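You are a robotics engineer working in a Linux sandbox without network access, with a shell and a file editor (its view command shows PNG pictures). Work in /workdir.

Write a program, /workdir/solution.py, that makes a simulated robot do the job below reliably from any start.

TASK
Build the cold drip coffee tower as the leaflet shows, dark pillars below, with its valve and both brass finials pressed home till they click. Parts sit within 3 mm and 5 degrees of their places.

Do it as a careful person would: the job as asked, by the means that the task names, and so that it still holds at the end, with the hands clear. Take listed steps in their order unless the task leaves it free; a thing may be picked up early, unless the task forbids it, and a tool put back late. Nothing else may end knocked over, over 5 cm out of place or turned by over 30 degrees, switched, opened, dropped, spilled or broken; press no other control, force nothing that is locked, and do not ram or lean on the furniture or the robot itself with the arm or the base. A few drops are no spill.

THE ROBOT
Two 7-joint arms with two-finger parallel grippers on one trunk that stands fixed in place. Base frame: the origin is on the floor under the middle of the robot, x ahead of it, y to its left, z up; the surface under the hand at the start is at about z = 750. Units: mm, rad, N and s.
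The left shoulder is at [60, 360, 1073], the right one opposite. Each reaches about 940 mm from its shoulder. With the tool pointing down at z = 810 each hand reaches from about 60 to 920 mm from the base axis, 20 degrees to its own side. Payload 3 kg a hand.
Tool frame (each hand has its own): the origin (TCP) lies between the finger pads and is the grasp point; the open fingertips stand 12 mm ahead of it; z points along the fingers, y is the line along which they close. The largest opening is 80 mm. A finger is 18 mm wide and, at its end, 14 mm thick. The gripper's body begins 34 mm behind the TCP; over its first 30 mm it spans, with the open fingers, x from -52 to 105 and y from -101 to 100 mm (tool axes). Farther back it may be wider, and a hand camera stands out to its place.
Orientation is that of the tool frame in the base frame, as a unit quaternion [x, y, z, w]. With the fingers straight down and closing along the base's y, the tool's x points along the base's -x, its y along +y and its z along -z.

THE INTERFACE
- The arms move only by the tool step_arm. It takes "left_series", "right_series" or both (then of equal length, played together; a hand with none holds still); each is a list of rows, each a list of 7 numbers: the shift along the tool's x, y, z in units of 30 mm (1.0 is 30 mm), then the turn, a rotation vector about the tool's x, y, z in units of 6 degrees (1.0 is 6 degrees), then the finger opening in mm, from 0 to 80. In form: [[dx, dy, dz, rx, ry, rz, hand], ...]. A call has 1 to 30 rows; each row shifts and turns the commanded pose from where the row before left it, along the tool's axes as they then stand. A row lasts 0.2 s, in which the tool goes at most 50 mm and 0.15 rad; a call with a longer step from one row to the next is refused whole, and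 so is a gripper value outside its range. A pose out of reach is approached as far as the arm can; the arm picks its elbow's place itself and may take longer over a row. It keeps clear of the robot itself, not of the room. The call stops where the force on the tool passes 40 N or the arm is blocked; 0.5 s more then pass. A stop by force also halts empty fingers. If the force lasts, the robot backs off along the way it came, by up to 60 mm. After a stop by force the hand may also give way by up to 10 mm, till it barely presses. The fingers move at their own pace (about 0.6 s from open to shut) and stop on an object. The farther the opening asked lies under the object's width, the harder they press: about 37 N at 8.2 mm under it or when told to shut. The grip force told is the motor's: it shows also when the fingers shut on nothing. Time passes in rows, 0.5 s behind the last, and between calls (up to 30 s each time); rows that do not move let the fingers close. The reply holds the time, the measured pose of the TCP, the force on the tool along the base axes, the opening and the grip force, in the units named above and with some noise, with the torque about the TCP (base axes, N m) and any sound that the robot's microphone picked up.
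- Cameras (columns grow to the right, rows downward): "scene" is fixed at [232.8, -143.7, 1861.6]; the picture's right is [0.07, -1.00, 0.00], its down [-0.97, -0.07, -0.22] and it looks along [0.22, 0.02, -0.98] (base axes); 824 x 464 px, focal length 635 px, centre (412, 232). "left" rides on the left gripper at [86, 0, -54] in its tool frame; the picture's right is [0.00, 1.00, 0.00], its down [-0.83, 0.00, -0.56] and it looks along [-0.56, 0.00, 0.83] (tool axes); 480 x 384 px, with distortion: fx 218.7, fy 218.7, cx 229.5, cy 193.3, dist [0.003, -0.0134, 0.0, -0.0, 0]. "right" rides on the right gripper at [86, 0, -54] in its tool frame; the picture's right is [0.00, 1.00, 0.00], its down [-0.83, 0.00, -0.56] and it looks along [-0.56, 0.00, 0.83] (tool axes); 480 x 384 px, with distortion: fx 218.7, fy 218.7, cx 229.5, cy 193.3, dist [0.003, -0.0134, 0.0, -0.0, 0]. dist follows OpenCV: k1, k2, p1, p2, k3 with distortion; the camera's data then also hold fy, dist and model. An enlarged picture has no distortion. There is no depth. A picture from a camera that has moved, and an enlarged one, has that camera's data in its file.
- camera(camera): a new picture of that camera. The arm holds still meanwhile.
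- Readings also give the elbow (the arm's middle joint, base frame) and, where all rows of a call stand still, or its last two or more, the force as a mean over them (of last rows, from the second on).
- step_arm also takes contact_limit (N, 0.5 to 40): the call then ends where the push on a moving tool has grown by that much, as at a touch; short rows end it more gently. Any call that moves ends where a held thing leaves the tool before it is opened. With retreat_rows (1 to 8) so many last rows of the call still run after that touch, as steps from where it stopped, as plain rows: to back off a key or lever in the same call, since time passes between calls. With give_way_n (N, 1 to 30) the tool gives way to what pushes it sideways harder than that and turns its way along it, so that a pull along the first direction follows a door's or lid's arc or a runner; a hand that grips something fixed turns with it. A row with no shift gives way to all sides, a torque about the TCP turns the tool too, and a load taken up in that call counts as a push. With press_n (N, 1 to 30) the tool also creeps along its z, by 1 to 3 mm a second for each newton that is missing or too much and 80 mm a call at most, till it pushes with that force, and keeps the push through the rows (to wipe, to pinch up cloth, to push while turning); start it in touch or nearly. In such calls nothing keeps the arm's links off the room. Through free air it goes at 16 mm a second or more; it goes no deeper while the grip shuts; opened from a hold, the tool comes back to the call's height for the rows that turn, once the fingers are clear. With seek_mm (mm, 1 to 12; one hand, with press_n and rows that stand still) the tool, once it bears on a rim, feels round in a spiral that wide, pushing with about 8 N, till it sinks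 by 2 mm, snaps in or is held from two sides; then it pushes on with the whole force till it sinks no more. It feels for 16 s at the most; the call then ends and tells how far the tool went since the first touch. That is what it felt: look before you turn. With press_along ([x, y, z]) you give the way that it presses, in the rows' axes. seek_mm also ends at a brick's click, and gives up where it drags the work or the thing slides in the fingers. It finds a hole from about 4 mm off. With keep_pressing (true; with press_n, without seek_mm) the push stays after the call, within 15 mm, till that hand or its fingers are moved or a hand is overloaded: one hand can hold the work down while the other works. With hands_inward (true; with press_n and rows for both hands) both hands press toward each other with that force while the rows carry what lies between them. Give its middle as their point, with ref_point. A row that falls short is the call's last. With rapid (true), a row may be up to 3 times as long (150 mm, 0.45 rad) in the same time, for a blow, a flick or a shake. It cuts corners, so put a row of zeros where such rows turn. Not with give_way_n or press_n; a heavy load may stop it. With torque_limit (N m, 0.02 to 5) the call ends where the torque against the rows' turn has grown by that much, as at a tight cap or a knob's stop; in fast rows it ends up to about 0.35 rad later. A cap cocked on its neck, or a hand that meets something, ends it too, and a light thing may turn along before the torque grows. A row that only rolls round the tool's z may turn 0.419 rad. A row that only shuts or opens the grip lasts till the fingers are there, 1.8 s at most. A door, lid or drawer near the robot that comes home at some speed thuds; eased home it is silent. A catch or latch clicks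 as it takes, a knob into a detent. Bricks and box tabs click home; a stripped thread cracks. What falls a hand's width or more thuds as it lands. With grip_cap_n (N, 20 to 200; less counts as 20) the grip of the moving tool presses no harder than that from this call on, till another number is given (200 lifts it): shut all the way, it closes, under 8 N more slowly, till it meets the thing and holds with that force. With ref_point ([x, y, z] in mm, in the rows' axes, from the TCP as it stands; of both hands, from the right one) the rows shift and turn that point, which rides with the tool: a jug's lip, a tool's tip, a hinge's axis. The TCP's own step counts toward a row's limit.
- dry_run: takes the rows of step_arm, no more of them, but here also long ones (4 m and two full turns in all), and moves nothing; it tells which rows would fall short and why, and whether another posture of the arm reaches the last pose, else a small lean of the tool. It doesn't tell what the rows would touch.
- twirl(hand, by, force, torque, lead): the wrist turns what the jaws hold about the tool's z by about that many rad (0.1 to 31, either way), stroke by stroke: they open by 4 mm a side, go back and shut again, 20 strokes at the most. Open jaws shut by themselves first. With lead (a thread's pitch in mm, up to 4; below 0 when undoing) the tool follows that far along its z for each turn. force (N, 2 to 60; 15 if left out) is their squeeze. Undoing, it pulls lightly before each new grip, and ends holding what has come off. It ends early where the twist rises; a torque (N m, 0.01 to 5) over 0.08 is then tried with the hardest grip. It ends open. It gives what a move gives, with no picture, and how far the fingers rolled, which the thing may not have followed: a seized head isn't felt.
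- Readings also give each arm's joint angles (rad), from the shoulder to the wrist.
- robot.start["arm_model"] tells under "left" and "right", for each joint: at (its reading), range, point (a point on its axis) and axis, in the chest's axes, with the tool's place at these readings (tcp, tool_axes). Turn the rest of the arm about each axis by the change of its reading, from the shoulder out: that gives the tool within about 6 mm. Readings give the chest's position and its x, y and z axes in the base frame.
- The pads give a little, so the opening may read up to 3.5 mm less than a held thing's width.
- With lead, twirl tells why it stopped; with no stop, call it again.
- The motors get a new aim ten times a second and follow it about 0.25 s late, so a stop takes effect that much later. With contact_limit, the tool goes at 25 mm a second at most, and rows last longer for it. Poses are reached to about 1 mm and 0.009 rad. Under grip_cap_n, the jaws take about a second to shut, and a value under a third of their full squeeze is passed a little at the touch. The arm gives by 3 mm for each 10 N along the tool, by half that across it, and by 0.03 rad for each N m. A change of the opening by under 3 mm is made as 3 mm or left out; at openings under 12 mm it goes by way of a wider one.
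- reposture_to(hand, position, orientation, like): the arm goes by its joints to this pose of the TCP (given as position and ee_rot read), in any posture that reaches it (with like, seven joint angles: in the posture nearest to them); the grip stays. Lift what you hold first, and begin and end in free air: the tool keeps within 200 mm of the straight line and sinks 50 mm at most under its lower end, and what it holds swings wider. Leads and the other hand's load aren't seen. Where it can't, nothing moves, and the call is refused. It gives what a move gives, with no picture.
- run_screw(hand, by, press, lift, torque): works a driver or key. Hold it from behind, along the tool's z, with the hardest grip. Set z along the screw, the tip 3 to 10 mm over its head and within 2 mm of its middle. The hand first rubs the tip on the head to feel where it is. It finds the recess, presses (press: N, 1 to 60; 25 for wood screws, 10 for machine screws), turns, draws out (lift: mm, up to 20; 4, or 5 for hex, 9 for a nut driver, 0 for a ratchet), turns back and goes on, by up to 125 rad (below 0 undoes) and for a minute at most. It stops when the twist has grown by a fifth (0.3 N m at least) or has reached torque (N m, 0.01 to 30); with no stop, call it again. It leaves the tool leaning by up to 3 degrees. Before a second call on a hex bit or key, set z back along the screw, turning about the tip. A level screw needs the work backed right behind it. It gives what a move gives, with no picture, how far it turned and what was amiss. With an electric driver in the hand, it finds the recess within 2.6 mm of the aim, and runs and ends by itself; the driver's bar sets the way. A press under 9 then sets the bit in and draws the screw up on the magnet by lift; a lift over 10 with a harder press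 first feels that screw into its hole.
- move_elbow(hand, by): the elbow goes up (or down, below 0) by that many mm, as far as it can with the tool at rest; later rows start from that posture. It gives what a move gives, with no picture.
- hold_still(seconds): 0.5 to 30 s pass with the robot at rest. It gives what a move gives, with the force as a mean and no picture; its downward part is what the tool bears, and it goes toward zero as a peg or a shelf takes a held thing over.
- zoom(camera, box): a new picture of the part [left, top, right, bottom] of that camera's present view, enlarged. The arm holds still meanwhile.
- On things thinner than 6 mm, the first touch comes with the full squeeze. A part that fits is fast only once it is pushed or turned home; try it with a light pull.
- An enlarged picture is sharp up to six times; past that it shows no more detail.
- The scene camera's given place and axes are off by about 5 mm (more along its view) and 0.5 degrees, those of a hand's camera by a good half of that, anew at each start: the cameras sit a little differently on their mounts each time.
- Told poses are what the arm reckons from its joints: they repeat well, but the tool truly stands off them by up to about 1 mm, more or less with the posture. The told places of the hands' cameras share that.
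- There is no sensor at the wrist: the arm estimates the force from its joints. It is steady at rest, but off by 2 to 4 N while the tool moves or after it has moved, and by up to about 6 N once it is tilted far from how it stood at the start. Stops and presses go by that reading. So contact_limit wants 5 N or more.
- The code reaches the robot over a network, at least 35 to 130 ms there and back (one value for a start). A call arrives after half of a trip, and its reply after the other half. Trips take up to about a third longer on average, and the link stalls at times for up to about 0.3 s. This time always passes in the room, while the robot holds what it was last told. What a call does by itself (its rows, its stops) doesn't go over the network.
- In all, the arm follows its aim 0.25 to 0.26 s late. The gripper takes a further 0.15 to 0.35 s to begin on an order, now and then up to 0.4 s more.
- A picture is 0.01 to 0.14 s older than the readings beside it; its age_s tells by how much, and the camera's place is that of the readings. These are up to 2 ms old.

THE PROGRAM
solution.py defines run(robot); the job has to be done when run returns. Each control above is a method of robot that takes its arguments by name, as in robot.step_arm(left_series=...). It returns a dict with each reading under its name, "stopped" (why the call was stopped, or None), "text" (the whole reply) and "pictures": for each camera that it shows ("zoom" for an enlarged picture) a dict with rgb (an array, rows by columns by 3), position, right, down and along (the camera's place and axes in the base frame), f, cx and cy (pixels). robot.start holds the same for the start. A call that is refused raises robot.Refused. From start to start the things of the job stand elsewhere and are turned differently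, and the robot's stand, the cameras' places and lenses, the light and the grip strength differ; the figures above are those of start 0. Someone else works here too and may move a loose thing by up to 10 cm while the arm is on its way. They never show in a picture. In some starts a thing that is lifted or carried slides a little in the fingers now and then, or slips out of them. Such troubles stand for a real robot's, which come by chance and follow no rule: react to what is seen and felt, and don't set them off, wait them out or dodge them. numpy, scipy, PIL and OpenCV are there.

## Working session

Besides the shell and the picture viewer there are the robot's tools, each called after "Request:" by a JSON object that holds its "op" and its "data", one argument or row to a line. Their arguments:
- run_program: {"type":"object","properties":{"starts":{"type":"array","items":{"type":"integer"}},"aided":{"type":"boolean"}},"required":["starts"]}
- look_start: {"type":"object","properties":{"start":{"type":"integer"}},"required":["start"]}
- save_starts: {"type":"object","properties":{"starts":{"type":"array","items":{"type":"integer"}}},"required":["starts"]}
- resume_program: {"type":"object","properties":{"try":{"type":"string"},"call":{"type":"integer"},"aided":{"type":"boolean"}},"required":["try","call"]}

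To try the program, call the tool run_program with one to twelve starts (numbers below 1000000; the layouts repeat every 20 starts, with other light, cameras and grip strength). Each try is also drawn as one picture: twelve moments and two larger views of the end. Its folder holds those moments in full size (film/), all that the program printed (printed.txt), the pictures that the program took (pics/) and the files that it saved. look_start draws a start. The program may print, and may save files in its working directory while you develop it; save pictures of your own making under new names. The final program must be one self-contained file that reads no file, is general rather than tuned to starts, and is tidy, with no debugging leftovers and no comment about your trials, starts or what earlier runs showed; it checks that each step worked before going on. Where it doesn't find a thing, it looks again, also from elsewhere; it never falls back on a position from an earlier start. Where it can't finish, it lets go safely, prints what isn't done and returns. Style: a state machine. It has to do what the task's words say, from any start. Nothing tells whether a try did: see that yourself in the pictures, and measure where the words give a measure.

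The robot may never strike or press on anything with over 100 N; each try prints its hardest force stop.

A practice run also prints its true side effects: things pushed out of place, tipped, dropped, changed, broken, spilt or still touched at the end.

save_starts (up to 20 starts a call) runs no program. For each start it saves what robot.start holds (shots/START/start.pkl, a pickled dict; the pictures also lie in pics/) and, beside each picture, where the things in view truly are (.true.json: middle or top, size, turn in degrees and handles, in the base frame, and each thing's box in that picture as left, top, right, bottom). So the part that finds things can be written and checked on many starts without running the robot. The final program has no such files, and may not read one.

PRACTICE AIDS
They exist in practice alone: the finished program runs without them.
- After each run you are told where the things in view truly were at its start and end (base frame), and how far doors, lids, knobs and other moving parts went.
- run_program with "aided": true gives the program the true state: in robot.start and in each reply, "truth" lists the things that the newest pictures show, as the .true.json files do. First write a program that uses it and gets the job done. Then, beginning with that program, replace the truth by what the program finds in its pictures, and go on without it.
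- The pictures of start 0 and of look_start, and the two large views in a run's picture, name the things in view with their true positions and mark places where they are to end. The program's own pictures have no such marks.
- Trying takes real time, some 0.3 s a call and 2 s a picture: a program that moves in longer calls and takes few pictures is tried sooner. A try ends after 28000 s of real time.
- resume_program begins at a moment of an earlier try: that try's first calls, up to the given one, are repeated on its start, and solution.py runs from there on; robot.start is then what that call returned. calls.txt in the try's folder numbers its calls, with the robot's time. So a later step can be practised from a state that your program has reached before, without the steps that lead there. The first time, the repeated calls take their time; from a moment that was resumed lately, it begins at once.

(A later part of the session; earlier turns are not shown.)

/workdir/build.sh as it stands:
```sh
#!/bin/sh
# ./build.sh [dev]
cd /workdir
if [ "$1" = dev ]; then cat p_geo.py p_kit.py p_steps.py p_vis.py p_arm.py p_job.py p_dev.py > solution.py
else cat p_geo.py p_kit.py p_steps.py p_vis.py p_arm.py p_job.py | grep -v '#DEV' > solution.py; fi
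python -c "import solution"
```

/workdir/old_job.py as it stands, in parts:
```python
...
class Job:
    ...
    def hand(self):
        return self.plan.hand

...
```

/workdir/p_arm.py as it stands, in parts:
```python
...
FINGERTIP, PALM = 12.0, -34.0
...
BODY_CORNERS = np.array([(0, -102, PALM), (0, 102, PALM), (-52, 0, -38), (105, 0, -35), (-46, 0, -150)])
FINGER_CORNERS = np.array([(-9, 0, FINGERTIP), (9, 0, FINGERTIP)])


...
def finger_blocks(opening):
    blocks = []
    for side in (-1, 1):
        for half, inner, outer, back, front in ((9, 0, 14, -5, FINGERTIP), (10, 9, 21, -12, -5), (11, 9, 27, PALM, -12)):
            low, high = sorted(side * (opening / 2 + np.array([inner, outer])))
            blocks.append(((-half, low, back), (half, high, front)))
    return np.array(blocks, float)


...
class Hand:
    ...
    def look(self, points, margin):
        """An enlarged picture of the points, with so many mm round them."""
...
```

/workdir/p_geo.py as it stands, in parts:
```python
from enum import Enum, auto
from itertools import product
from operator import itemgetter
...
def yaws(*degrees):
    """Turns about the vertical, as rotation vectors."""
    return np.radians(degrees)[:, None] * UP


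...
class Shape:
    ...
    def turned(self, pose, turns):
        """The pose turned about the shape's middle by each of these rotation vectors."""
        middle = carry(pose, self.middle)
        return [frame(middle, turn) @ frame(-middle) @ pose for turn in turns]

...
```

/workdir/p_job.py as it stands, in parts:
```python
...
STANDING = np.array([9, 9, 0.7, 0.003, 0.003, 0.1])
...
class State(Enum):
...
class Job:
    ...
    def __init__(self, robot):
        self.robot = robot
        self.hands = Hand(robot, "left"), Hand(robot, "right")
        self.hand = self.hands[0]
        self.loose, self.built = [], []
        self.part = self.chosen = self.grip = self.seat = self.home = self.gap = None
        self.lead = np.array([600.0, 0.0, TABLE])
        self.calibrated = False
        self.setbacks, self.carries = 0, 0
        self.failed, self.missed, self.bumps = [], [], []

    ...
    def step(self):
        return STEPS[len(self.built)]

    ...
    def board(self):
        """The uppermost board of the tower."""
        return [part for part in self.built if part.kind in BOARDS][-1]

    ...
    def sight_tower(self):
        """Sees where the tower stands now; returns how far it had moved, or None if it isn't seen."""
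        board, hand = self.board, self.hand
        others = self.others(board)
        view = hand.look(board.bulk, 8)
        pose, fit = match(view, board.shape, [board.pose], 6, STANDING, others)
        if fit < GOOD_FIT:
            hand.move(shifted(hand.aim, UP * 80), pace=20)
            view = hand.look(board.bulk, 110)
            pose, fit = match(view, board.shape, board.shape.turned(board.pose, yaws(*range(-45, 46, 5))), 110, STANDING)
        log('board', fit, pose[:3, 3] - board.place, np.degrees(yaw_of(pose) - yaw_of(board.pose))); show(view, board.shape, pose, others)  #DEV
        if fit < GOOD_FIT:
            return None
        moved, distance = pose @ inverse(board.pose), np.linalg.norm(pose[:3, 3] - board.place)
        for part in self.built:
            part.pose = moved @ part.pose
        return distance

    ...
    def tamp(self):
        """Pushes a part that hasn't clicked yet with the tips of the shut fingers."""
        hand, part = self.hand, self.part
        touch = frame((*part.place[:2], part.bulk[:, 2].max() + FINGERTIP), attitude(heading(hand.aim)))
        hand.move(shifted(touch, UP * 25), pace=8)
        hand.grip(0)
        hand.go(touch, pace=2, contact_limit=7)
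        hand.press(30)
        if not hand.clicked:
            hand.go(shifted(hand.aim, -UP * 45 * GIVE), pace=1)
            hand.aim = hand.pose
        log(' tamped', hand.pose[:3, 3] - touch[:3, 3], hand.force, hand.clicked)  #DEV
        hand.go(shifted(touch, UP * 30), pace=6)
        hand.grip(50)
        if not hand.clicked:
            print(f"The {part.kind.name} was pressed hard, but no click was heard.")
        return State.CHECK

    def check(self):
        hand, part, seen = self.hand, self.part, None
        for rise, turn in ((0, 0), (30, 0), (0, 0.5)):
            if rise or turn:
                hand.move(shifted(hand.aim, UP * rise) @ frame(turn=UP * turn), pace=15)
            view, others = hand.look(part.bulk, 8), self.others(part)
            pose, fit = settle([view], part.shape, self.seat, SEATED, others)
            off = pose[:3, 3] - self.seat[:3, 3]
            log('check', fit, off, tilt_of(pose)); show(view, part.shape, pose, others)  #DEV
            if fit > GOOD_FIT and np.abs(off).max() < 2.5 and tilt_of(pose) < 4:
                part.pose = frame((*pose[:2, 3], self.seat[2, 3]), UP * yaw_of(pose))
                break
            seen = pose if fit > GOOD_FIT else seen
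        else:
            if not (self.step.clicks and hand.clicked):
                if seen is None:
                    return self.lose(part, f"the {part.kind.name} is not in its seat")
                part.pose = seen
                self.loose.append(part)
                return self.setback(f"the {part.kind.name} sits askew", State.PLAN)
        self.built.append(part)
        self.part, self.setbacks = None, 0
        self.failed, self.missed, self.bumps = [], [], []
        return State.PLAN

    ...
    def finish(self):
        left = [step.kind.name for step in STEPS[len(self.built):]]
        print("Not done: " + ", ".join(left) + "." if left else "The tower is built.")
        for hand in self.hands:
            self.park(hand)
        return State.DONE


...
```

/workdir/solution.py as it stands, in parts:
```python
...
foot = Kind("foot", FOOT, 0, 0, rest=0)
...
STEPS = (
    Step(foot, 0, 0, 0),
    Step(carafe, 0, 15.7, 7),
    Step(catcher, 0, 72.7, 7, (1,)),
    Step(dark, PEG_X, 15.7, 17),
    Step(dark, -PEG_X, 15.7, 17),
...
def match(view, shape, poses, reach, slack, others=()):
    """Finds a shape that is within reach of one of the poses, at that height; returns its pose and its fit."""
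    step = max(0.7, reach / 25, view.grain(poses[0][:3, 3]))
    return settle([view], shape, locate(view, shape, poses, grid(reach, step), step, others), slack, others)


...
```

View /workdir/runs/038_start95/film.png

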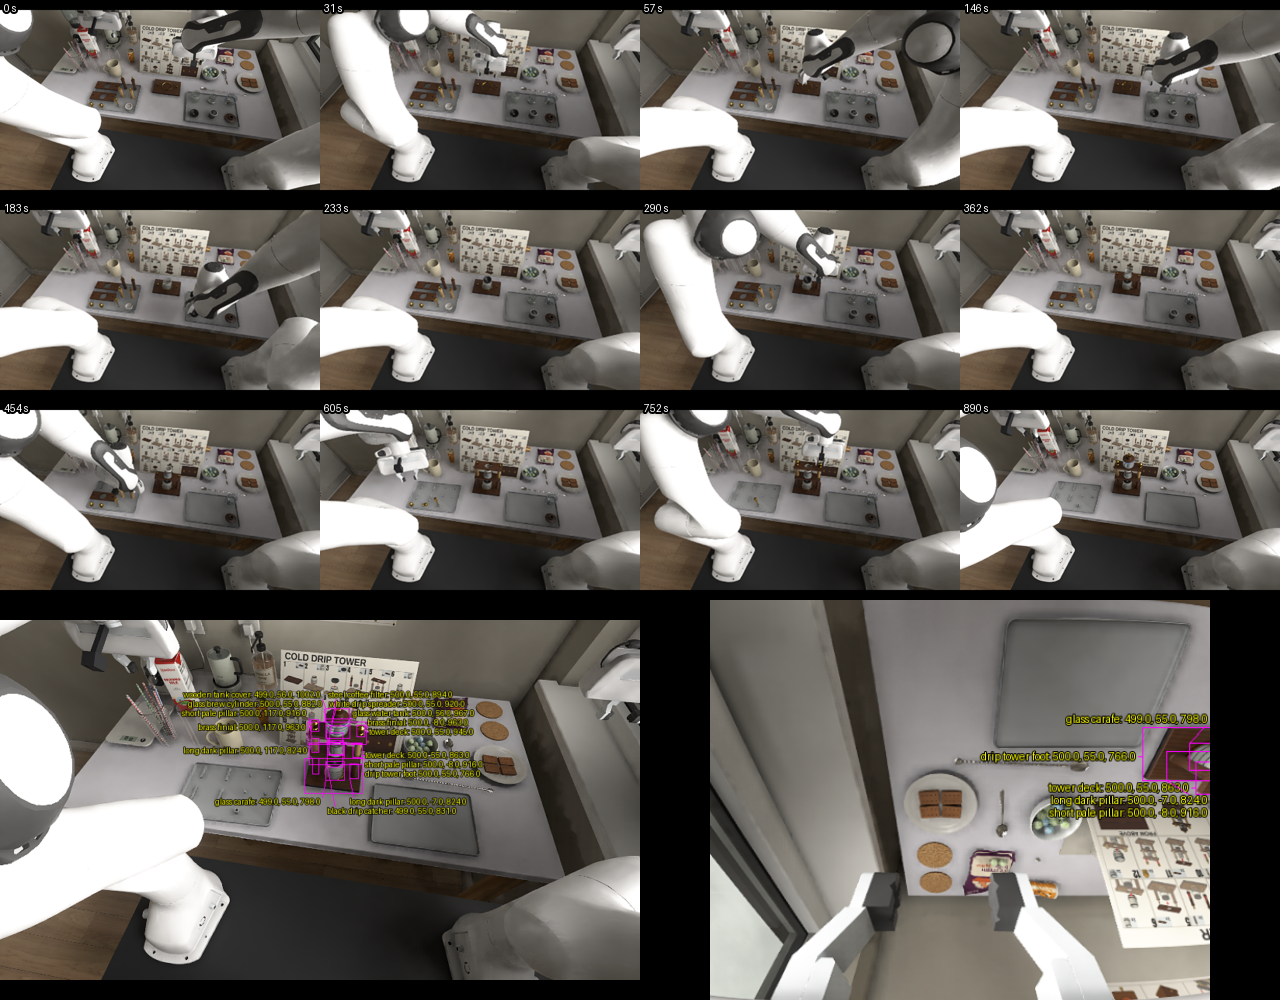

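```bash
cd /workdir && cat ed.py && python - <<'E'
from ed import *
def rep(f,a,b):
    s=open(f).read(); assert s.count(a)==1,(f,a,s.count(a)); open(f,'w').write(s.replace(a,b))
rep('p_geo.py','from enum import Enum, auto\n','''"""Builds the cold drip coffee tower, part by part, in the leaflet's order.

The hand cameras find the parts by matching their outlines, and are calibrated on the tower's foot. For each step a
state machine (class Job) looks at the part, takes it, sights it in the fingers and sights its seat, lowers it by
touch, presses it home if it has to click, and checks how it sits. A part that is gone or has slipped is looked for.
"""

from enum import Enum, auto
''')
rep('p_arm.py','''    blocks = []
    for side in (-1, 1):
        for half, inner, outer, back, front in ((9, 0, 14, -5, FINGERTIP), (10, 9, 21, -12, -5), (11, 9, 27, PALM, -12)):
''','''    blocks = []
    for side in (-1, 1):
        for half, inner, outer, back, front in FINGER_SECTIONS:
''')
rep('p_arm.py','''FINGER_CORNERS = np.array([(-9, 0, FINGERTIP), (9, 0, FINGERTIP)])
''','''
# A finger from its tip to its root: half its width, from and to how far outside the pad, and from and to what z.
FINGER_SECTIONS = (9, 0, 14, -5, FINGERTIP), (10, 9, 21, -12, -5), (11, 9, 27, PALM, -12)
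FINGER_CORNERS = np.array([(-9, 0, FINGERTIP), (9, 0, FINGERTIP)])
''')
rep('p_job.py','''            view = hand.look(board.bulk, 110)
            pose, fit = match(view, board.shape, board.shape.turned(board.pose, yaws(*range(-45, 46, 5))), 110, STANDING)
''','''            view, turned = hand.look(board.bulk, 110), board.shape.turned(board.pose, yaws(*range(-45, 46, 5)))
            pose, fit = match(view, board.shape, turned, 110, STANDING)
''')
rep('p_job.py','''        self.loose, self.built = [], []
''','''        self.loose, self.built, self.silent = [], [], []
''')
rep('p_job.py','''        if not hand.clicked:
            print(f"The {part.kind.name} was pressed hard, but no click was heard.")
        return State.CHECK
''','''        return State.CHECK
''')
rep('p_job.py','''        self.built.append(part)
        self.part, self.setbacks = None, 0
''','''        if self.step.clicks and not hand.clicked:
            self.silent.append(part)
        self.built.append(part)
        self.part, self.setbacks = None, 0
''')
rep('p_job.py','''        left = [step.kind.name for step in STEPS[len(self.built):]]
''','''        left = [f"the click of the {part.kind.name}" for part in self.silent]
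        left += [step.kind.name for step in STEPS[len(self.built):]]
''')
E
./build.sh && awk 'length>120{print FILENAME": "FNR": "length}' solution.py; ls hook.py; md5sum solution.py
```

```text
def sub(f,*pairs):
    s=open(f).read()
    for a,b in zip(pairs[::2],pairs[1::2]):
        assert s.count(a)==1,(f,a,s.count(a))
        s=s.replace(a,b)
    open(f,'w').write(s)
def cut(f,a,b,new):
    s=open(f).read(); i=s.index(a); j=s.index(b,i) if b else len(s)
    open(f,'w').write(s[:i]+new+s[j:])
e9e709b16b81c607b56041e36dfc1634  solution.py
ls: cannot access 'hook.py': No such file or directory
```

Request:
{"op": "run_program", "data": {
  "starts": [200,201,202,203,204,205,206,207,208,209]
}}

```text
start 200: the program ran to its end; ended at 3250 s after 1229 calls; force stops 0; side effects: none; picture: runs/039_start200/film.png
truly, at the start (base frame, mm): drip tower foot middle [611.0, -44.0, 766.0], turned -96.0 degrees; tower deck middle [561.0, 345.0, 766.0], turned -91.0 degrees; tower deck middle [477.0, 346.0, 766.0], turned -91.0 degrees; long dark pillar middle [563.0, 229.0, 812.0], turned -91.0 degrees; long dark pillar middle [562.0, 165.0, 812.0], turned -91.0 degrees; short pale pillar middle [497.0, 230.0, 802.0], turned -91.0 degrees; short pale pillar middle [496.0, 166.0, 802.0], turned -91.0 degrees; white drip spreader middle [422.0, 171.0, 762.0], turned -91.0 degrees; glass carafe middle [539.0, -288.0, 786.0], turned -92.0 degrees; black drip catcher middle [435.0, -284.0, 762.0], turned -92.0 degrees; glass brew cylinder middle [535.0, -388.0, 782.0], turned -92.0 degrees; steel coffee filter middle [431.0, -384.0, 778.0], turned -92.0 degrees; glass water tank middle [531.0, -492.0, 785.0], turned -92.0 degrees; wooden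 tank cover middle [427.0, -488.0, 765.0], turned -92.0 degrees; brass finial middle [412.0, 397.0, 767.0], turned -91.0 degrees; brass finial middle [411.0, 335.0, 767.0], turned -91.0 degrees
truly, at the end (base frame, mm): drip tower foot middle [611.0, -44.0, 766.0], turned -96.0 degrees; tower deck middle [611.0, -45.0, 863.0], turned -96.0 degrees; tower deck middle [611.0, -45.0, 945.0], turned -96.0 degrees; long dark pillar middle [605.0, -106.0, 824.0], turned -92.0 degrees; long dark pillar middle [617.0, 17.0, 824.0], turned -61.0 degrees; short pale pillar middle [605.0, -107.0, 916.0], turned -91.0 degrees; short pale pillar middle [617.0, 17.0, 916.0], turned -118.0 degrees; white drip spreader middle [610.0, -45.0, 920.0], turned -139.0 degrees; glass carafe middle [612.0, -45.0, 798.0], turned -93.0 degrees; black drip catcher middle [610.0, -44.0, 831.0], turned -123.0 degrees; glass brew cylinder middle [611.0, -44.0, 882.0], turned -89.0 degrees; steel coffee filter middle [610.0, -45.0, 894.0], turned -93.0 degrees; glass water tank middle [611.0, -44.0, 967.0], turned -89.0 degrees; wooden tank cover middle [427.0, -488.0, 765.0], turned -92.0 degrees; brass finial middle [605.0, -107.0, 963.0], turned -88.0 degrees; brass finial middle [617.0, 17.0, 963.0], turned -62.0 degrees
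Step 6: a move was stopped (stopped in row 4 (left hand): the held thing left the tool; the commanded pose is now the measured one).
Step 6: the deck slipped out of the fingers.
Step 16: a move was stopped (stopped in row 15 (left hand): the held thing left the tool; the commanded pose is now the measured one).
Step 16: the valve slipped out of the fingers.
Step 16: the valve is not where it was.
Step 16: the valve is not where it was.
Step 16: the valve is not where it was.
Step 16: the valve is not where it was.
Step 16: the valve is not where it was.
Step 16: the valve is not where it was.
Step 16: the valve is not where it was.
The valve is not to be found.
Not done: valve, tank cover.

start 201: the program ran to its end; ended at 703 s after 487 calls; force stops 0; side effects: none; picture: runs/039_start201/film.png
truly, at the start (base frame, mm): drip tower foot middle [511.0, -105.0, 766.0], turned -98.0 degrees; tower deck middle [463.0, 278.0, 766.0], turned -90.0 degrees; tower deck middle [379.0, 278.0, 766.0], turned -90.0 degrees; long dark pillar middle [467.0, 162.0, 812.0], turned -90.0 degrees; long dark pillar middle [467.0, 98.0, 812.0], turned -90.0 degrees; short pale pillar middle [401.0, 162.0, 802.0], turned -90.0 degrees; short pale pillar middle [401.0, 98.0, 802.0], turned -90.0 degrees; white drip spreader middle [327.0, 102.0, 762.0], turned -90.0 degrees; glass carafe middle [432.0, -284.0, 786.0], turned -87.0 degrees; black drip catcher middle [328.0, -289.0, 762.0], turned -87.0 degrees; glass brew cylinder middle [437.0, -383.0, 782.0], turned -87.0 degrees; steel coffee filter middle [333.0, -389.0, 778.0], turned -87.0 degrees; glass water tank middle [442.0, -487.0, 785.0], turned -87.0 degrees; wooden tank cover middle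 [338.0, -492.0, 765.0], turned -87.0 degrees; brass finial middle [313.0, 328.0, 767.0], turned -90.0 degrees; brass finial middle [313.0, 266.0, 767.0], turned -90.0 degrees
truly, at the end (base frame, mm): drip tower foot middle [511.0, -105.0, 766.0], turned -98.0 degrees; tower deck middle [511.0, -105.0, 863.0], turned -98.0 degrees; tower deck middle [510.0, -105.0, 945.0], turned -98.0 degrees; long dark pillar middle [502.0, -166.0, 824.0], turned -89.0 degrees; long dark pillar middle [520.0, -43.0, 824.0], turned -60.0 degrees; short pale pillar middle [501.0, -166.0, 916.0], turned -90.0 degrees; short pale pillar middle [519.0, -43.0, 916.0], turned -61.0 degrees; white drip spreader middle [510.0, -105.0, 920.0], turned -138.0 degrees; glass carafe middle [511.0, -105.0, 798.0], turned -84.0 degrees; black drip catcher middle [511.0, -105.0, 831.0], turned -60.0 degrees; glass brew cylinder middle [511.0, -105.0, 882.0], turned -84.0 degrees; steel coffee filter middle [511.0, -105.0, 894.0], turned -87.0 degrees; glass water tank middle [510.0, -105.0, 967.0], turned -86.0 degrees; wooden tank cover middle [511.0, -105.0, 1002.0], turned -90.0 degrees; brass finial middle [501.0, -166.0, 963.0], turned -97.0 degrees; brass finial middle [519.0, -43.0, 963.0], turned -58.0 degrees
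The tower is built.

start 202: the program ran to its end; ended at 765 s after 511 calls; force stops 0; side effects: none; picture: runs/039_start202/film.png
truly, at the start (base frame, mm): drip tower foot middle [649.0, -49.0, 766.0], turned 2.0 degrees; tower deck middle [599.0, 406.0, 766.0], turned -89.0 degrees; tower deck middle [515.0, 404.0, 766.0], turned -89.0 degrees; long dark pillar middle [606.0, 290.0, 812.0], turned -89.0 degrees; long dark pillar middle [607.0, 226.0, 812.0], turned -89.0 degrees; short pale pillar middle [540.0, 288.0, 802.0], turned -89.0 degrees; short pale pillar middle [541.0, 224.0, 802.0], turned -89.0 degrees; white drip spreader middle [467.0, 226.0, 762.0], turned -89.0 degrees; glass carafe middle [590.0, -199.0, 786.0], turned -88.0 degrees; black drip catcher middle [486.0, -202.0, 762.0], turned -88.0 degrees; glass brew cylinder middle [593.0, -299.0, 782.0], turned -88.0 degrees; steel coffee filter middle [489.0, -302.0, 778.0], turned -88.0 degrees; glass water tank middle [595.0, -403.0, 785.0], turned -88.0 degrees; wooden tank cover middle [491.0, -406.0, 765.0], turned -88.0 degrees; brass finial middle [448.0, 452.0, 767.0], turned -89.0 degrees; brass finial middle [449.0, 390.0, 767.0], turned -89.0 degrees
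truly, at the end (base frame, mm): drip tower foot middle [649.0, -49.0, 766.0], turned 2.0 degrees; tower deck middle [649.0, -49.0, 863.0], turned -179.0 degrees; tower deck middle [648.0, -49.0, 945.0], turned -179.0 degrees; long dark pillar middle [587.0, -51.0, 824.0], turned -89.0 degrees; long dark pillar middle [711.0, -48.0, 824.0], turned -119.0 degrees; short pale pillar middle [587.0, -51.0, 916.0], turned -91.0 degrees; short pale pillar middle [711.0, -48.0, 916.0], turned -59.0 degrees; white drip spreader middle [648.0, -48.0, 920.0], turned -136.0 degrees; glass carafe middle [649.0, -49.0, 798.0], turned -86.0 degrees; black drip catcher middle [648.0, -49.0, 831.0], turned -62.0 degrees; glass brew cylinder middle [648.0, -48.0, 882.0], turned -88.0 degrees; steel coffee filter middle [648.0, -48.0, 894.0], turned -85.0 degrees; glass water tank middle [648.0, -48.0, 967.0], turned -86.0 degrees; wooden tank cover middle [647.0, -48.0, 1002.0], turned -85.0 degrees; brass finial middle [711.0, -48.0, 963.0], turned -89.0 degrees; brass finial middle [587.0, -51.0, 963.0], turned -147.0 degrees
Step 13: the finial is not where it was.
The tower is built.

start 203: the program ran to its end; ended at 678 s after 485 calls; force stops 0; side effects: none; picture: runs/039_start203/film.png
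truly, at the start (base frame, mm): drip tower foot middle [500.0, -45.0, 766.0], turned -90.0 degrees; tower deck middle [456.0, 304.0, 766.0], turned -89.0 degrees; tower deck middle [372.0, 303.0, 766.0], turned -89.0 degrees; long dark pillar middle [461.0, 188.0, 812.0], turned -89.0 degrees; long dark pillar middle [462.0, 124.0, 812.0], turned -89.0 degrees; short pale pillar middle [395.0, 188.0, 802.0], turned -89.0 degrees; short pale pillar middle [396.0, 124.0, 802.0], turned -89.0 degrees; white drip spreader middle [322.0, 127.0, 762.0], turned -89.0 degrees; glass carafe middle [440.0, -236.0, 786.0], turned -92.0 degrees; black drip catcher middle [336.0, -232.0, 762.0], turned -92.0 degrees; glass brew cylinder middle [436.0, -336.0, 782.0], turned -92.0 degrees; steel coffee filter middle [332.0, -332.0, 778.0], turned -92.0 degrees; glass water tank middle [433.0, -440.0, 785.0], turned -92.0 degrees; wooden tank cover middle [329.0, -436.0, 765.0], turned -92.0 degrees; brass finial middle [305.0, 353.0, 767.0], turned -89.0 degrees; brass finial middle [306.0, 291.0, 767.0], turned -89.0 degrees
truly, at the end (base frame, mm): drip tower foot middle [500.0, -45.0, 766.0], turned -90.0 degrees; tower deck middle [501.0, -46.0, 863.0], turned -90.0 degrees; tower deck middle [499.0, -45.0, 945.0], turned -90.0 degrees; long dark pillar middle [500.0, -107.0, 824.0], turned -87.0 degrees; long dark pillar middle [500.0, 17.0, 824.0], turned -119.0 degrees; short pale pillar middle [500.0, -107.0, 916.0], turned -87.0 degrees; short pale pillar middle [500.0, 17.0, 916.0], turned -57.0 degrees; white drip spreader middle [499.0, -46.0, 920.0], turned -137.0 degrees; glass carafe middle [500.0, -45.0, 798.0], turned -95.0 degrees; black drip catcher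 middle [500.0, -46.0, 831.0], turned -122.0 degrees; glass brew cylinder middle [500.0, -45.0, 882.0], turned -89.0 degrees; steel coffee filter middle [500.0, -45.0, 894.0], turned -96.0 degrees; glass water tank middle [500.0, -45.0, 967.0], turned -95.0 degrees; wooden tank cover middle [499.0, -45.0, 1002.0], turned -95.0 degrees; brass finial middle [500.0, -107.0, 963.0], turned -87.0 degrees; brass finial middle [500.0, 17.0, 963.0], turned -63.0 degrees
The tower is built.

start 204: the program ran to its end; ended at 714 s after 505 calls; force stops 0; side effects: none; picture: runs/039_start204/film.png
truly, at the start (base frame, mm): drip tower foot middle [500.0, -95.0, 766.0], turned -90.0 degrees; tower deck middle [453.0, 280.0, 766.0], turned -91.0 degrees; tower deck middle [369.0, 282.0, 766.0], turned -91.0 degrees; long dark pillar middle [455.0, 164.0, 812.0], turned -91.0 degrees; long dark pillar middle [453.0, 100.0, 812.0], turned -91.0 degrees; short pale pillar middle [389.0, 165.0, 802.0], turned -91.0 degrees; short pale pillar middle [387.0, 101.0, 802.0], turned -91.0 degrees; white drip spreader middle [313.0, 107.0, 762.0], turned -91.0 degrees; glass carafe middle [440.0, -251.0, 786.0], turned -90.0 degrees; black drip catcher middle [336.0, -251.0, 762.0], turned -90.0 degrees; glass brew cylinder middle [440.0, -351.0, 782.0], turned -90.0 degrees; steel coffee filter middle [336.0, -351.0, 778.0], turned -90.0 degrees; glass water tank middle [440.0, -455.0, 785.0], turned -90.0 degrees; wooden tank cover middle [336.0, -455.0, 765.0], turned -90.0 degrees; brass finial middle [304.0, 333.0, 767.0], turned -91.0 degrees; brass finial middle [303.0, 271.0, 767.0], turned -91.0 degrees
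truly, at the end (base frame, mm): drip tower foot middle [500.0, -95.0, 766.0], turned -90.0 degrees; tower deck middle [500.0, -95.0, 863.0], turned -90.0 degrees; tower deck middle [499.0, -95.0, 945.0], turned -90.0 degrees; long dark pillar middle [500.0, -157.0, 824.0], turned -88.0 degrees; long dark pillar middle [500.0, -33.0, 824.0], turned -122.0 degrees; short pale pillar middle [499.0, -157.0, 916.0], turned -88.0 degrees; short pale pillar middle [500.0, -33.0, 916.0], turned -118.0 degrees; white drip spreader middle [499.0, -95.0, 920.0], turned -139.0 degrees; glass carafe middle [499.0, -96.0, 798.0], turned -90.0 degrees; black drip catcher middle [500.0, -96.0, 831.0], turned -120.0 degrees; glass brew cylinder middle [499.0, -95.0, 882.0], turned -88.0 degrees; steel coffee filter middle [500.0, -95.0, 894.0], turned -93.0 degrees; glass water tank middle [499.0, -95.0, 967.0], turned -87.0 degrees; wooden tank cover middle [498.0, -95.0, 1002.0], turned -93.0 degrees; brass finial middle [499.0, -157.0, 963.0], turned -121.0 degrees; brass finial middle [500.0, -33.0, 963.0], turned -46.0 degrees
Step 14: the finial is not where it was.
The tower is built.

start 205: the program ran to its end; ended at 695 s after 484 calls; force stops 0; side effects: none; picture: runs/039_start205/film.png
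truly, at the start (base frame, mm): drip tower foot middle [663.0, 0.0, 766.0], turned -87.0 degrees; tower deck middle [594.0, 371.0, 766.0], turned -91.0 degrees; tower deck middle [510.0, 372.0, 766.0], turned -91.0 degrees; long dark pillar middle [596.0, 255.0, 812.0], turned -91.0 degrees; long dark pillar middle [594.0, 191.0, 812.0], turned -91.0 degrees; short pale pillar middle [530.0, 256.0, 802.0], turned -91.0 degrees; short pale pillar middle [528.0, 192.0, 802.0], turned -91.0 degrees; white drip spreader middle [454.0, 197.0, 762.0], turned -91.0 degrees; glass carafe middle [576.0, -211.0, 786.0], turned -89.0 degrees; black drip catcher middle [472.0, -214.0, 762.0], turned -89.0 degrees; glass brew cylinder middle [578.0, -311.0, 782.0], turned -89.0 degrees; steel coffee filter middle [474.0, -314.0, 778.0], turned -89.0 degrees; glass water tank middle [580.0, -415.0, 785.0], turned -89.0 degrees; wooden tank cover middle [476.0, -418.0, 765.0], turned -89.0 degrees; brass finial middle [445.0, 424.0, 767.0], turned -91.0 degrees; brass finial middle [444.0, 362.0, 767.0], turned -91.0 degrees
truly, at the end (base frame, mm): drip tower foot middle [663.0, 0.0, 766.0], turned -87.0 degrees; tower deck middle [664.0, 1.0, 863.0], turned -87.0 degrees; tower deck middle [663.0, 1.0, 945.0], turned -87.0 degrees; long dark pillar middle [666.0, -62.0, 824.0], turned -91.0 degrees; long dark pillar middle [660.0, 62.0, 824.0], turned -121.0 degrees; short pale pillar middle [666.0, -62.0, 916.0], turned -88.0 degrees; short pale pillar middle [660.0, 63.0, 916.0], turned -118.0 degrees; white drip spreader middle [663.0, 2.0, 920.0], turned -138.0 degrees; glass carafe middle [663.0, 0.0, 798.0], turned -89.0 degrees; black drip catcher middle [662.0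, 1.0, 831.0], turned -59.0 degrees; glass brew cylinder middle [664.0, 1.0, 882.0], turned -86.0 degrees; steel coffee filter middle [663.0, 2.0, 894.0], turned -89.0 degrees; glass water tank middle [664.0, 1.0, 967.0], turned -87.0 degrees; wooden tank cover middle [663.0, 2.0, 1002.0], turned -91.0 degrees; brass finial middle [666.0, -62.0, 963.0], turned -94.0 degrees; brass finial middle [660.0, 63.0, 963.0], turned -59.0 degrees
The tower is built.

start 206: the program ran to its end; ended at 718 s after 491 calls; force stops 0; side effects: none; picture: runs/039_start206/film.png
truly, at the start (base frame, mm): drip tower foot middle [602.0, -66.0, 766.0], turned -73.0 degrees; tower deck middle [554.0, 335.0, 766.0], turned -90.0 degrees; tower deck middle [470.0, 334.0, 766.0], turned -90.0 degrees; long dark pillar middle [559.0, 219.0, 812.0], turned -90.0 degrees; long dark pillar middle [559.0, 155.0, 812.0], turned -90.0 degrees; short pale pillar middle [493.0, 219.0, 802.0], turned -90.0 degrees; short pale pillar middle [493.0, 155.0, 802.0], turned -90.0 degrees; white drip spreader middle [419.0, 158.0, 762.0], turned -90.0 degrees; glass carafe middle [541.0, -266.0, 786.0], turned -92.0 degrees; black drip catcher middle [437.0, -263.0, 762.0], turned -92.0 degrees; glass brew cylinder middle [538.0, -366.0, 782.0], turned -92.0 degrees; steel coffee filter middle [434.0, -363.0, 778.0], turned -92.0 degrees; glass water tank middle [535.0, -470.0, 785.0], turned -92.0 degrees; wooden tank cover middle [431.0, -467.0, 765.0], turned -92.0 degrees; brass finial middle [404.0, 384.0, 767.0], turned -90.0 degrees; brass finial middle [404.0, 322.0, 767.0], turned -90.0 degrees
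truly, at the end (base frame, mm): drip tower foot middle [602.0, -66.0, 766.0], turned -73.0 degrees; tower deck middle [602.0, -66.0, 863.0], turned -73.0 degrees; tower deck middle [603.0, -66.0, 945.0], turned -73.0 degrees; long dark pillar middle [621.0, -125.0, 824.0], turned -90.0 degrees; long dark pillar middle [584.0, -7.0, 824.0], turned -119.0 degrees; short pale pillar middle [621.0, -125.0, 916.0], turned -93.0 degrees; short pale pillar middle [584.0, -7.0, 916.0], turned -120.0 degrees; white drip spreader middle [603.0, -67.0, 920.0], turned -132.0 degrees; glass carafe middle [602.0, -66.0, 798.0], turned -89.0 degrees; black drip catcher middle [602.0, -66.0, 831.0], turned -119.0 degrees; glass brew cylinder middle [603.0, -66.0, 882.0], turned -89.0 degrees; steel coffee filter middle [603.0, -66.0, 894.0], turned -94.0 degrees; glass water tank middle [603.0, -66.0, 967.0], turned -91.0 degrees; wooden tank cover middle [603.0, -67.0, 1002.0], turned -91.0 degrees; brass finial middle [621.0, -125.0, 963.0], turned -87.0 degrees; brass finial middle [584.0, -7.0, 963.0], turned -60.0 degrees
The tower is built.

start 207: the program ran to its end; ended at 749 s after 501 calls; force stops 0; side effects: none; picture: runs/039_start207/film.png
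truly, at the start (base frame, mm): drip tower foot middle [600.0, 55.0, 766.0], turned -90.0 degrees; tower deck middle [551.0, 410.0, 766.0], turned -88.0 degrees; tower deck middle [467.0, 407.0, 766.0], turned -88.0 degrees; long dark pillar middle [559.0, 295.0, 812.0], turned -88.0 degrees; long dark pillar middle [562.0, 231.0, 812.0], turned -88.0 degrees; short pale pillar middle [493.0, 292.0, 802.0], turned -88.0 degrees; short pale pillar middle [496.0, 228.0, 802.0], turned -88.0 degrees; white drip spreader middle [422.0, 229.0, 762.0], turned -88.0 degrees; glass carafe middle [542.0, -153.0, 786.0], turned -93.0 degrees; black drip catcher middle [438.0, -147.0, 762.0], turned -93.0 degrees; glass brew cylinder middle [536.0, -253.0, 782.0], turned -93.0 degrees; steel coffee filter middle [432.0, -247.0, 778.0], turned -93.0 degrees; glass water tank middle [530.0, -357.0, 785.0], turned -93.0 degrees; wooden tank cover middle [426.0, -351.0, 765.0], turned -93.0 degrees; brass finial middle [399.0, 455.0, 767.0], turned -88.0 degrees; brass finial middle [402.0, 393.0, 767.0], turned -88.0 degrees
truly, at the end (base frame, mm): drip tower foot middle [600.0, 55.0, 766.0], turned -90.0 degrees; tower deck middle [600.0, 55.0, 863.0], turned -90.0 degrees; tower deck middle [600.0, 55.0, 945.0], turned -90.0 degrees; long dark pillar middle [600.0, -7.0, 824.0], turned -85.0 degrees; long dark pillar middle [600.0, 117.0, 824.0], turned -58.0 degrees; short pale pillar middle [600.0, -8.0, 916.0], turned -91.0 degrees; short pale pillar middle [600.0, 117.0, 916.0], turned -58.0 degrees; white drip spreader middle [600.0, 55.0, 920.0], turned -133.0 degrees; glass carafe middle [600.0, 55.0, 798.0], turned -90.0 degrees; black drip catcher middle [599.0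, 56.0, 831.0], turned -121.0 degrees; glass brew cylinder middle [600.0, 55.0, 882.0], turned -90.0 degrees; steel coffee filter middle [600.0, 56.0, 894.0], turned -96.0 degrees; glass water tank middle [601.0, 55.0, 967.0], turned -99.0 degrees; wooden tank cover middle [601.0, 55.0, 1002.0], turned -96.0 degrees; brass finial middle [600.0, -8.0, 963.0], turned -91.0 degrees; brass finial middle [600.0, 117.0, 963.0], turned -72.0 degrees
Step 15: the water tank is not where it was.
The tower is built.

start 208: the program ran to its end; ended at 683 s after 488 calls; force stops 0; side effects: none; picture: runs/039_start208/film.png
truly, at the start (base frame, mm): drip tower foot middle [506.0, -1.0, 766.0], turned -112.0 degrees; tower deck middle [463.0, 378.0, 766.0], turned -90.0 degrees; tower deck middle [379.0, 378.0, 766.0], turned -90.0 degrees; long dark pillar middle [467.0, 262.0, 812.0], turned -90.0 degrees; long dark pillar middle [467.0, 198.0, 812.0], turned -90.0 degrees; short pale pillar middle [401.0, 262.0, 802.0], turned -90.0 degrees; short pale pillar middle [401.0, 198.0, 802.0], turned -90.0 degrees; white drip spreader middle [327.0, 202.0, 762.0], turned -90.0 degrees; glass carafe middle [434.0, -239.0, 786.0], turned -92.0 degrees; black drip catcher middle [330.0, -236.0, 762.0], turned -92.0 degrees; glass brew cylinder middle [431.0, -339.0, 782.0], turned -92.0 degrees; steel coffee filter middle [327.0, -336.0, 778.0], turned -92.0 degrees; glass water tank middle [428.0, -443.0, 785.0], turned -92.0 degrees; wooden tank cover middle [324.0, -440.0, 765.0], turned -92.0 degrees; brass finial middle [313.0, 428.0, 767.0], turned -90.0 degrees; brass finial middle [313.0, 366.0, 767.0], turned -90.0 degrees
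truly, at the end (base frame, mm): drip tower foot middle [506.0, -1.0, 766.0], turned -112.0 degrees; tower deck middle [506.0, -2.0, 863.0], turned -112.0 degrees; tower deck middle [506.0, -1.0, 945.0], turned -112.0 degrees; long dark pillar middle [483.0, -59.0, 824.0], turned -93.0 degrees; long dark pillar middle [529.0, 56.0, 824.0], turned -64.0 degrees; short pale pillar middle [483.0, -59.0, 916.0], turned -90.0 degrees; glass carafe middle [506.0, -2.0, 798.0], turned -89.0 degrees; black drip catcher middle [506.0, -2.0, 831.0], turned -122.0 degrees; glass brew cylinder middle [506.0, -2.0, 882.0], turned -95.0 degrees; steel coffee filter middle [506.0, -2.0, 894.0], turned -90.0 degrees; glass water tank middle [506.0, -1.0, 967.0], turned -89.0 degrees; wooden tank cover middle [505.0, -1.0, 1002.0], turned -88.0 degrees; brass finial middle [483.0, -59.0, 963.0], turned -93.0 degrees; brass finial middle [529.0, 56.0, 963.0], turned -115.0 degrees; brass drip valve middle [506.0, 0.0, 982.0], turned -90.0 degrees; paper straw middle [572.0, 581.0, 858.0], turned -84.0 degrees
The tower is built.

start 209: the program ran to its end; ended at 674 s after 489 calls; force stops 0; side effects: none; picture: runs/039_start209/film.png
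truly, at the start (base frame, mm): drip tower foot middle [612.0, -51.0, 766.0], turned -81.0 degrees; tower deck middle [547.0, 313.0, 766.0], turned -87.0 degrees; tower deck middle [463.0, 309.0, 766.0], turned -87.0 degrees; long dark pillar middle [556.0, 197.0, 812.0], turned -87.0 degrees; long dark pillar middle [559.0, 133.0, 812.0], turned -87.0 degrees; short pale pillar middle [490.0, 194.0, 802.0], turned -87.0 degrees; short pale pillar middle [493.0, 130.0, 802.0], turned -87.0 degrees; white drip spreader middle [419.0, 131.0, 762.0], turned -87.0 degrees; glass carafe middle [537.0, -242.0, 786.0], turned -92.0 degrees; black drip catcher middle [433.0, -238.0, 762.0], turned -92.0 degrees; glass brew cylinder middle [534.0, -342.0, 782.0], turned -92.0 degrees; steel coffee filter middle [430.0, -338.0, 778.0], turned -92.0 degrees; glass water tank middle [530.0, -446.0, 785.0], turned -92.0 degrees; wooden tank cover middle [426.0, -442.0, 765.0], turned -92.0 degrees; brass finial middle [395.0, 356.0, 767.0], turned -87.0 degrees; brass finial middle [397.0, 294.0, 767.0], turned -87.0 degrees
truly, at the end (base frame, mm): drip tower foot middle [612.0, -51.0, 766.0], turned -81.0 degrees; tower deck middle [612.0, -52.0, 863.0], turned -81.0 degrees; tower deck middle [612.0, -51.0, 945.0], turned -81.0 degrees; long dark pillar middle [622.0, -112.0, 824.0], turned -87.0 degrees; long dark pillar middle [602.0, 10.0, 824.0], turned -60.0 degrees; short pale pillar middle [622.0, -113.0, 916.0], turned -88.0 degrees; short pale pillar middle [602.0, 10.0, 916.0], turned -58.0 degrees; white drip spreader middle [612.0, -52.0, 920.0], turned -133.0 degrees; glass carafe middle [612.0, -51.0, 798.0], turned -94.0 degrees; black drip catcher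 middle [611.0, -52.0, 831.0], turned -119.0 degrees; glass brew cylinder middle [612.0, -52.0, 882.0], turned -95.0 degrees; steel coffee filter middle [612.0, -52.0, 894.0], turned -96.0 degrees; glass water tank middle [613.0, -50.0, 967.0], turned -89.0 degrees; wooden tank cover middle [612.0, -50.0, 1002.0], turned -88.0 degrees; brass finial middle [622.0, -113.0, 963.0], turned -88.0 degrees; brass finial middle [602.0, 10.0, 963.0], turned -69.0 degrees
The tower is built.
```

```bash
cd /workdir; cp solution.py final039.py; cd runs/039_start200; ls; ls film | head -20; grep -n "left the tool\|thud\|heard" calls.txt | head; wc -l calls.txt; sed -n 470,500p calls.txt | cut -c1-200
```

```text
calls.txt
film
film.png
pics
printed.txt
solution.py
00_0s.png
01_62s.png
02_154s.png
03_240s.png
04_373s.png
05_579s.png
06_986s.png
07_1295s.png
08_1634s.png
09_2081s.png
10_2666s.png
11_3250s.png
1229 calls.txt
470 683.6 s step_arm
471 685.0 s step_arm
472 688.5 s step_arm
473 689.3 s step_arm
474 691.1 s step_arm
475 693.7 s step_arm
476 693.9 s zoom
477 694.0 s zoom
478 694.1 s zoom
479 694.2 s zoom
480 694.3 s zoom
481 694.5 s zoom
482 694.6 s zoom
483 694.7 s zoom
484 694.8 s zoom
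485 727.0 s step_arm
486 727.1 s zoom
487 727.2 s zoom
488 727.4 s zoom
489 727.5 s zoom
490 727.6 s zoom
491 727.7 s zoom
492 727.8 s zoom
493 728.0 s zoom
494 728.1 s zoom
495 760.5 s step_arm
496 762.7 s step_arm
497 762.8 s zoom
498 762.9 s zoom
499 763.0 s zoom
500 763.1 s zoom
```

View /workdir/runs/039_start200/film.png

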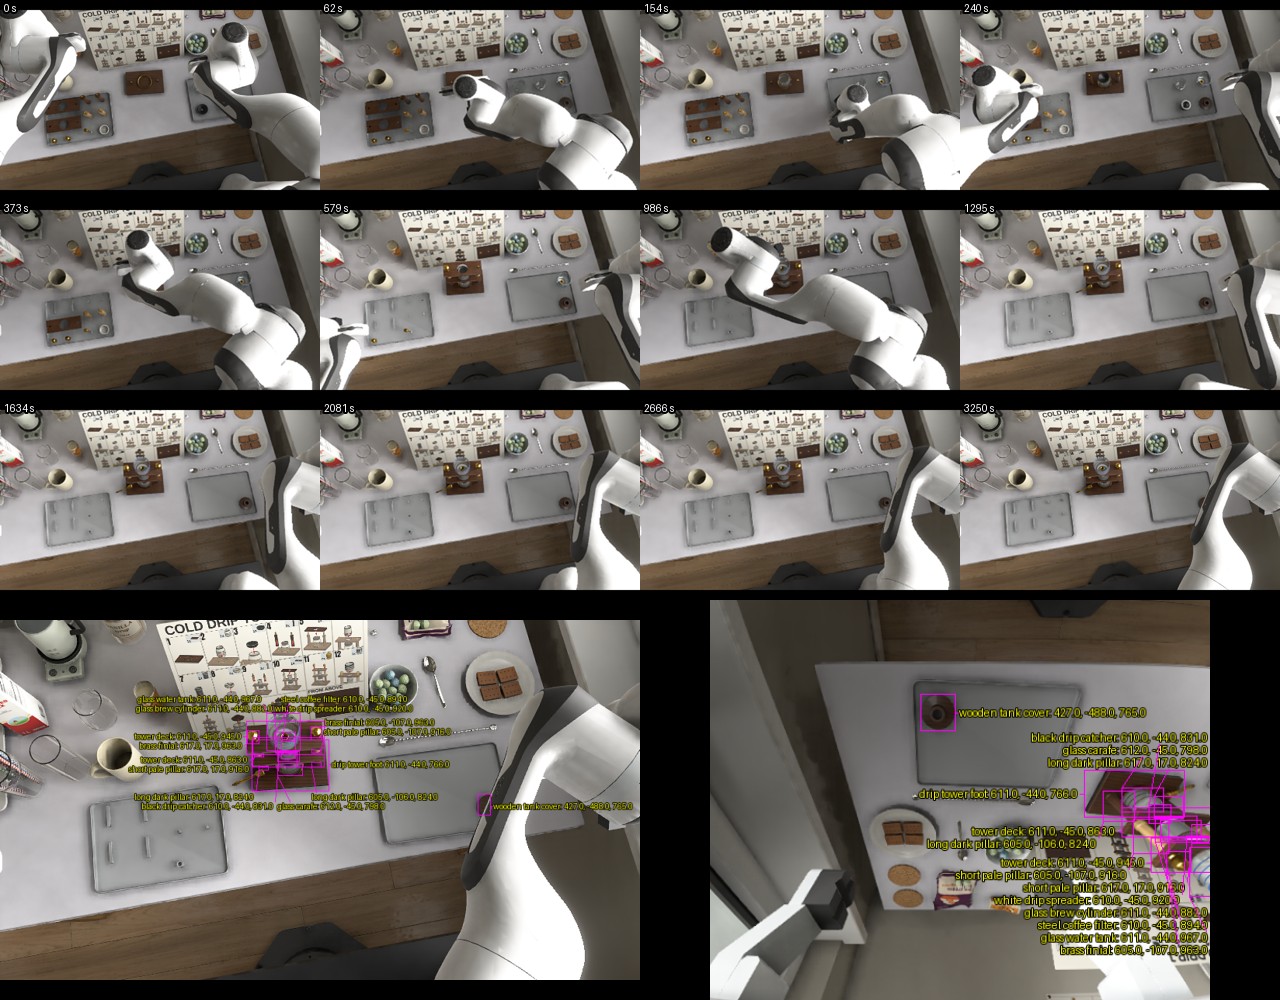

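```bash
cd /workdir && ls runs/039_start200/pics | sed -n '1,4p'; ls runs/039_start200/pics | wc -l; cat lp.py; python - <<'E'
import cv2
im=cv2.imread('runs/039_start200/film/11_3250s.png'); print(im.shape)
h,w=im.shape[:2]
c=im[int(h*.2):int(h*.6),int(w*.28):int(w*.58)]
cv2.imwrite('v/a.png',cv2.resize(c,None,fx=4,fy=4,interpolation=cv2.INTER_CUBIC))
E
sed -n 440,470p runs/039_start200/calls.txt | tr '\n' ';'; awk '$4=="zoom"{c++; next} {if(c) printf "%dz ",c; c=0; if($1>470) printf "[%d] ",$1}' runs/039_start200/calls.txt | cut -d'[' -f2- | head -c 2500
```

```text
000_left.json
000_left.png
000_right.json
000_right.png
1612
# load the pictures of a run by the dev call number
import json,glob,cv2,numpy as np,pickle
import solution as S
from solution import *
def pics(run):
    calls=[l.split() for l in open(run+'/calls.txt') if l[0].isdigit()]
    nums=[int(c[0]) for c in calls if c[3]=='zoom']
    fs=sorted(glob.glob(run+'/pics/*_zoom.json'),key=lambda f:int(f.split('/')[-1].split('_')[0]))
    assert len(fs)==len(nums),(len(fs),len(nums))
    return dict(zip(nums,fs))
def pic(f):
    d=json.load(open(f)); d['rgb']=cv2.imread(f[:-4]+'png')[...,::-1].copy(); return d
def draw(view,shape,pose,others=(),txt=''):
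    im=view.rgb.astype('u1')[...,::-1].copy()
    p,t,_,w,_=shape.outline(pose,view.eye,max(.8,5*view.grain(pose[:3,3])),others)
    for (u,v),k in zip(view.project(p),w):
        if -9<u<3000 and -9<v<3000: cv2.circle(im,(int(u*16),int(v*16)),12,(0,255,0) if k>.9 else (255,0,255),-1,cv2.LINE_AA,4)
    im=im[::-1,::-1].copy(); cv2.putText(im,txt,(3,14),0,.5,(0,0,255),1)
    return im
def sheet(ims,cols,out='v/a.png',sc=1):
    h=max(i.shape[0] for i in ims);w=max(i.shape[1] for i in ims)
    W=np.zeros((h*((len(ims)+cols-1)//cols),w*cols,3),np.uint8)
    for k,im in enumerate(ims): W[k//cols*h:k//cols*h+im.shape[0],k%cols*w:k%cols*w+im.shape[1]]=im
    cv2.imwrite(out,cv2.resize(W,None,fx=sc,fy=sc,interpolation=cv2.INTER_AREA))
(400, 640, 3)
440 639.4 s zoom;441 642.0 s step_arm;442 642.1 s zoom;443 644.2 s step_arm;444 644.4 s zoom;445 645.6 s step_arm;446 647.0 s step_arm;447 652.0 s step_arm;448 652.1 s zoom;449 652.2 s zoom;450 653.7 s step_arm;451 654.7 s step_arm;452 655.5 s step_arm;453 657.6 s step_arm;454 658.8 s step_arm;455 660.9 s step_arm;456 662.1 s step_arm;457 663.5 s step_arm;458 664.5 s step_arm;459 664.6 s zoom;460 668.3 s step_arm;461 670.7 s step_arm;462 670.8 s zoom;463 671.8 s step_arm;464 677.4 s step_arm;465 677.5 s zoom;466 680.1 s step_arm;467 680.2 s zoom;468 682.2 s step_arm;469 682.4 s zoom;470 683.6 s step_arm;471] [472] [473] [474] [475] 9z [485] 9z [495] [496] 9z [506] 9z [516] 1z [518] [519] [520] 9z [530] 9z [540] [541] 9z [551] 9z [561] 1z [563] [564] [565] 9z [575] 9z [585] [586] 9z [596] 9z [606] 1z [608] [609] [610] 9z [620] 9z [630] [631] 9z [641] 9z [651] [652] 9z [662] [663] 9z [673] [674] 9z [684] 9z [694] [695] 9z [705] 1z [707] [708] [709] 9z [719] 9z [729] [730] 9z [740] 9z [750] [751] 9z [761] [762] 9z [772] [773] 9z [783] 9z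 [793] [794] 9z [804] [805] 9z [815] 9z [825] [826] 9z [836] 1z [838] [839] [840] 9z [850] 9z [860] [861] 9z [871] 9z [881] [882] 9z [892] [893] 9z [903] [904] 9z [914] 9z [924] [925] 9z [935] [936] 9z [946] 9z [956] [957] 9z [967] 1z [969] [970] [971] 9z [981] 9z [991] [992] 9z [1002] 9z [1012] [1013] 9z [1023] [1024] 9z [1034] [1035] 9z [1045] 9z [1055] [1056] 9z [1066] [1067] 9z [1077] 9z [1087] [1088] 9z [1098] 1z [1100] [1101] [1102] 9z [1112] 9z [1122] [1123] 9z [1133] 9z [1143] [1144] 9z [1154] [1155] 9z [1165] [1166] 9z [1176] 9z [1186] [1187] 9z [1197] [1198] 9z [1208] 9z [1218] [1219] 9z [1229] 
```

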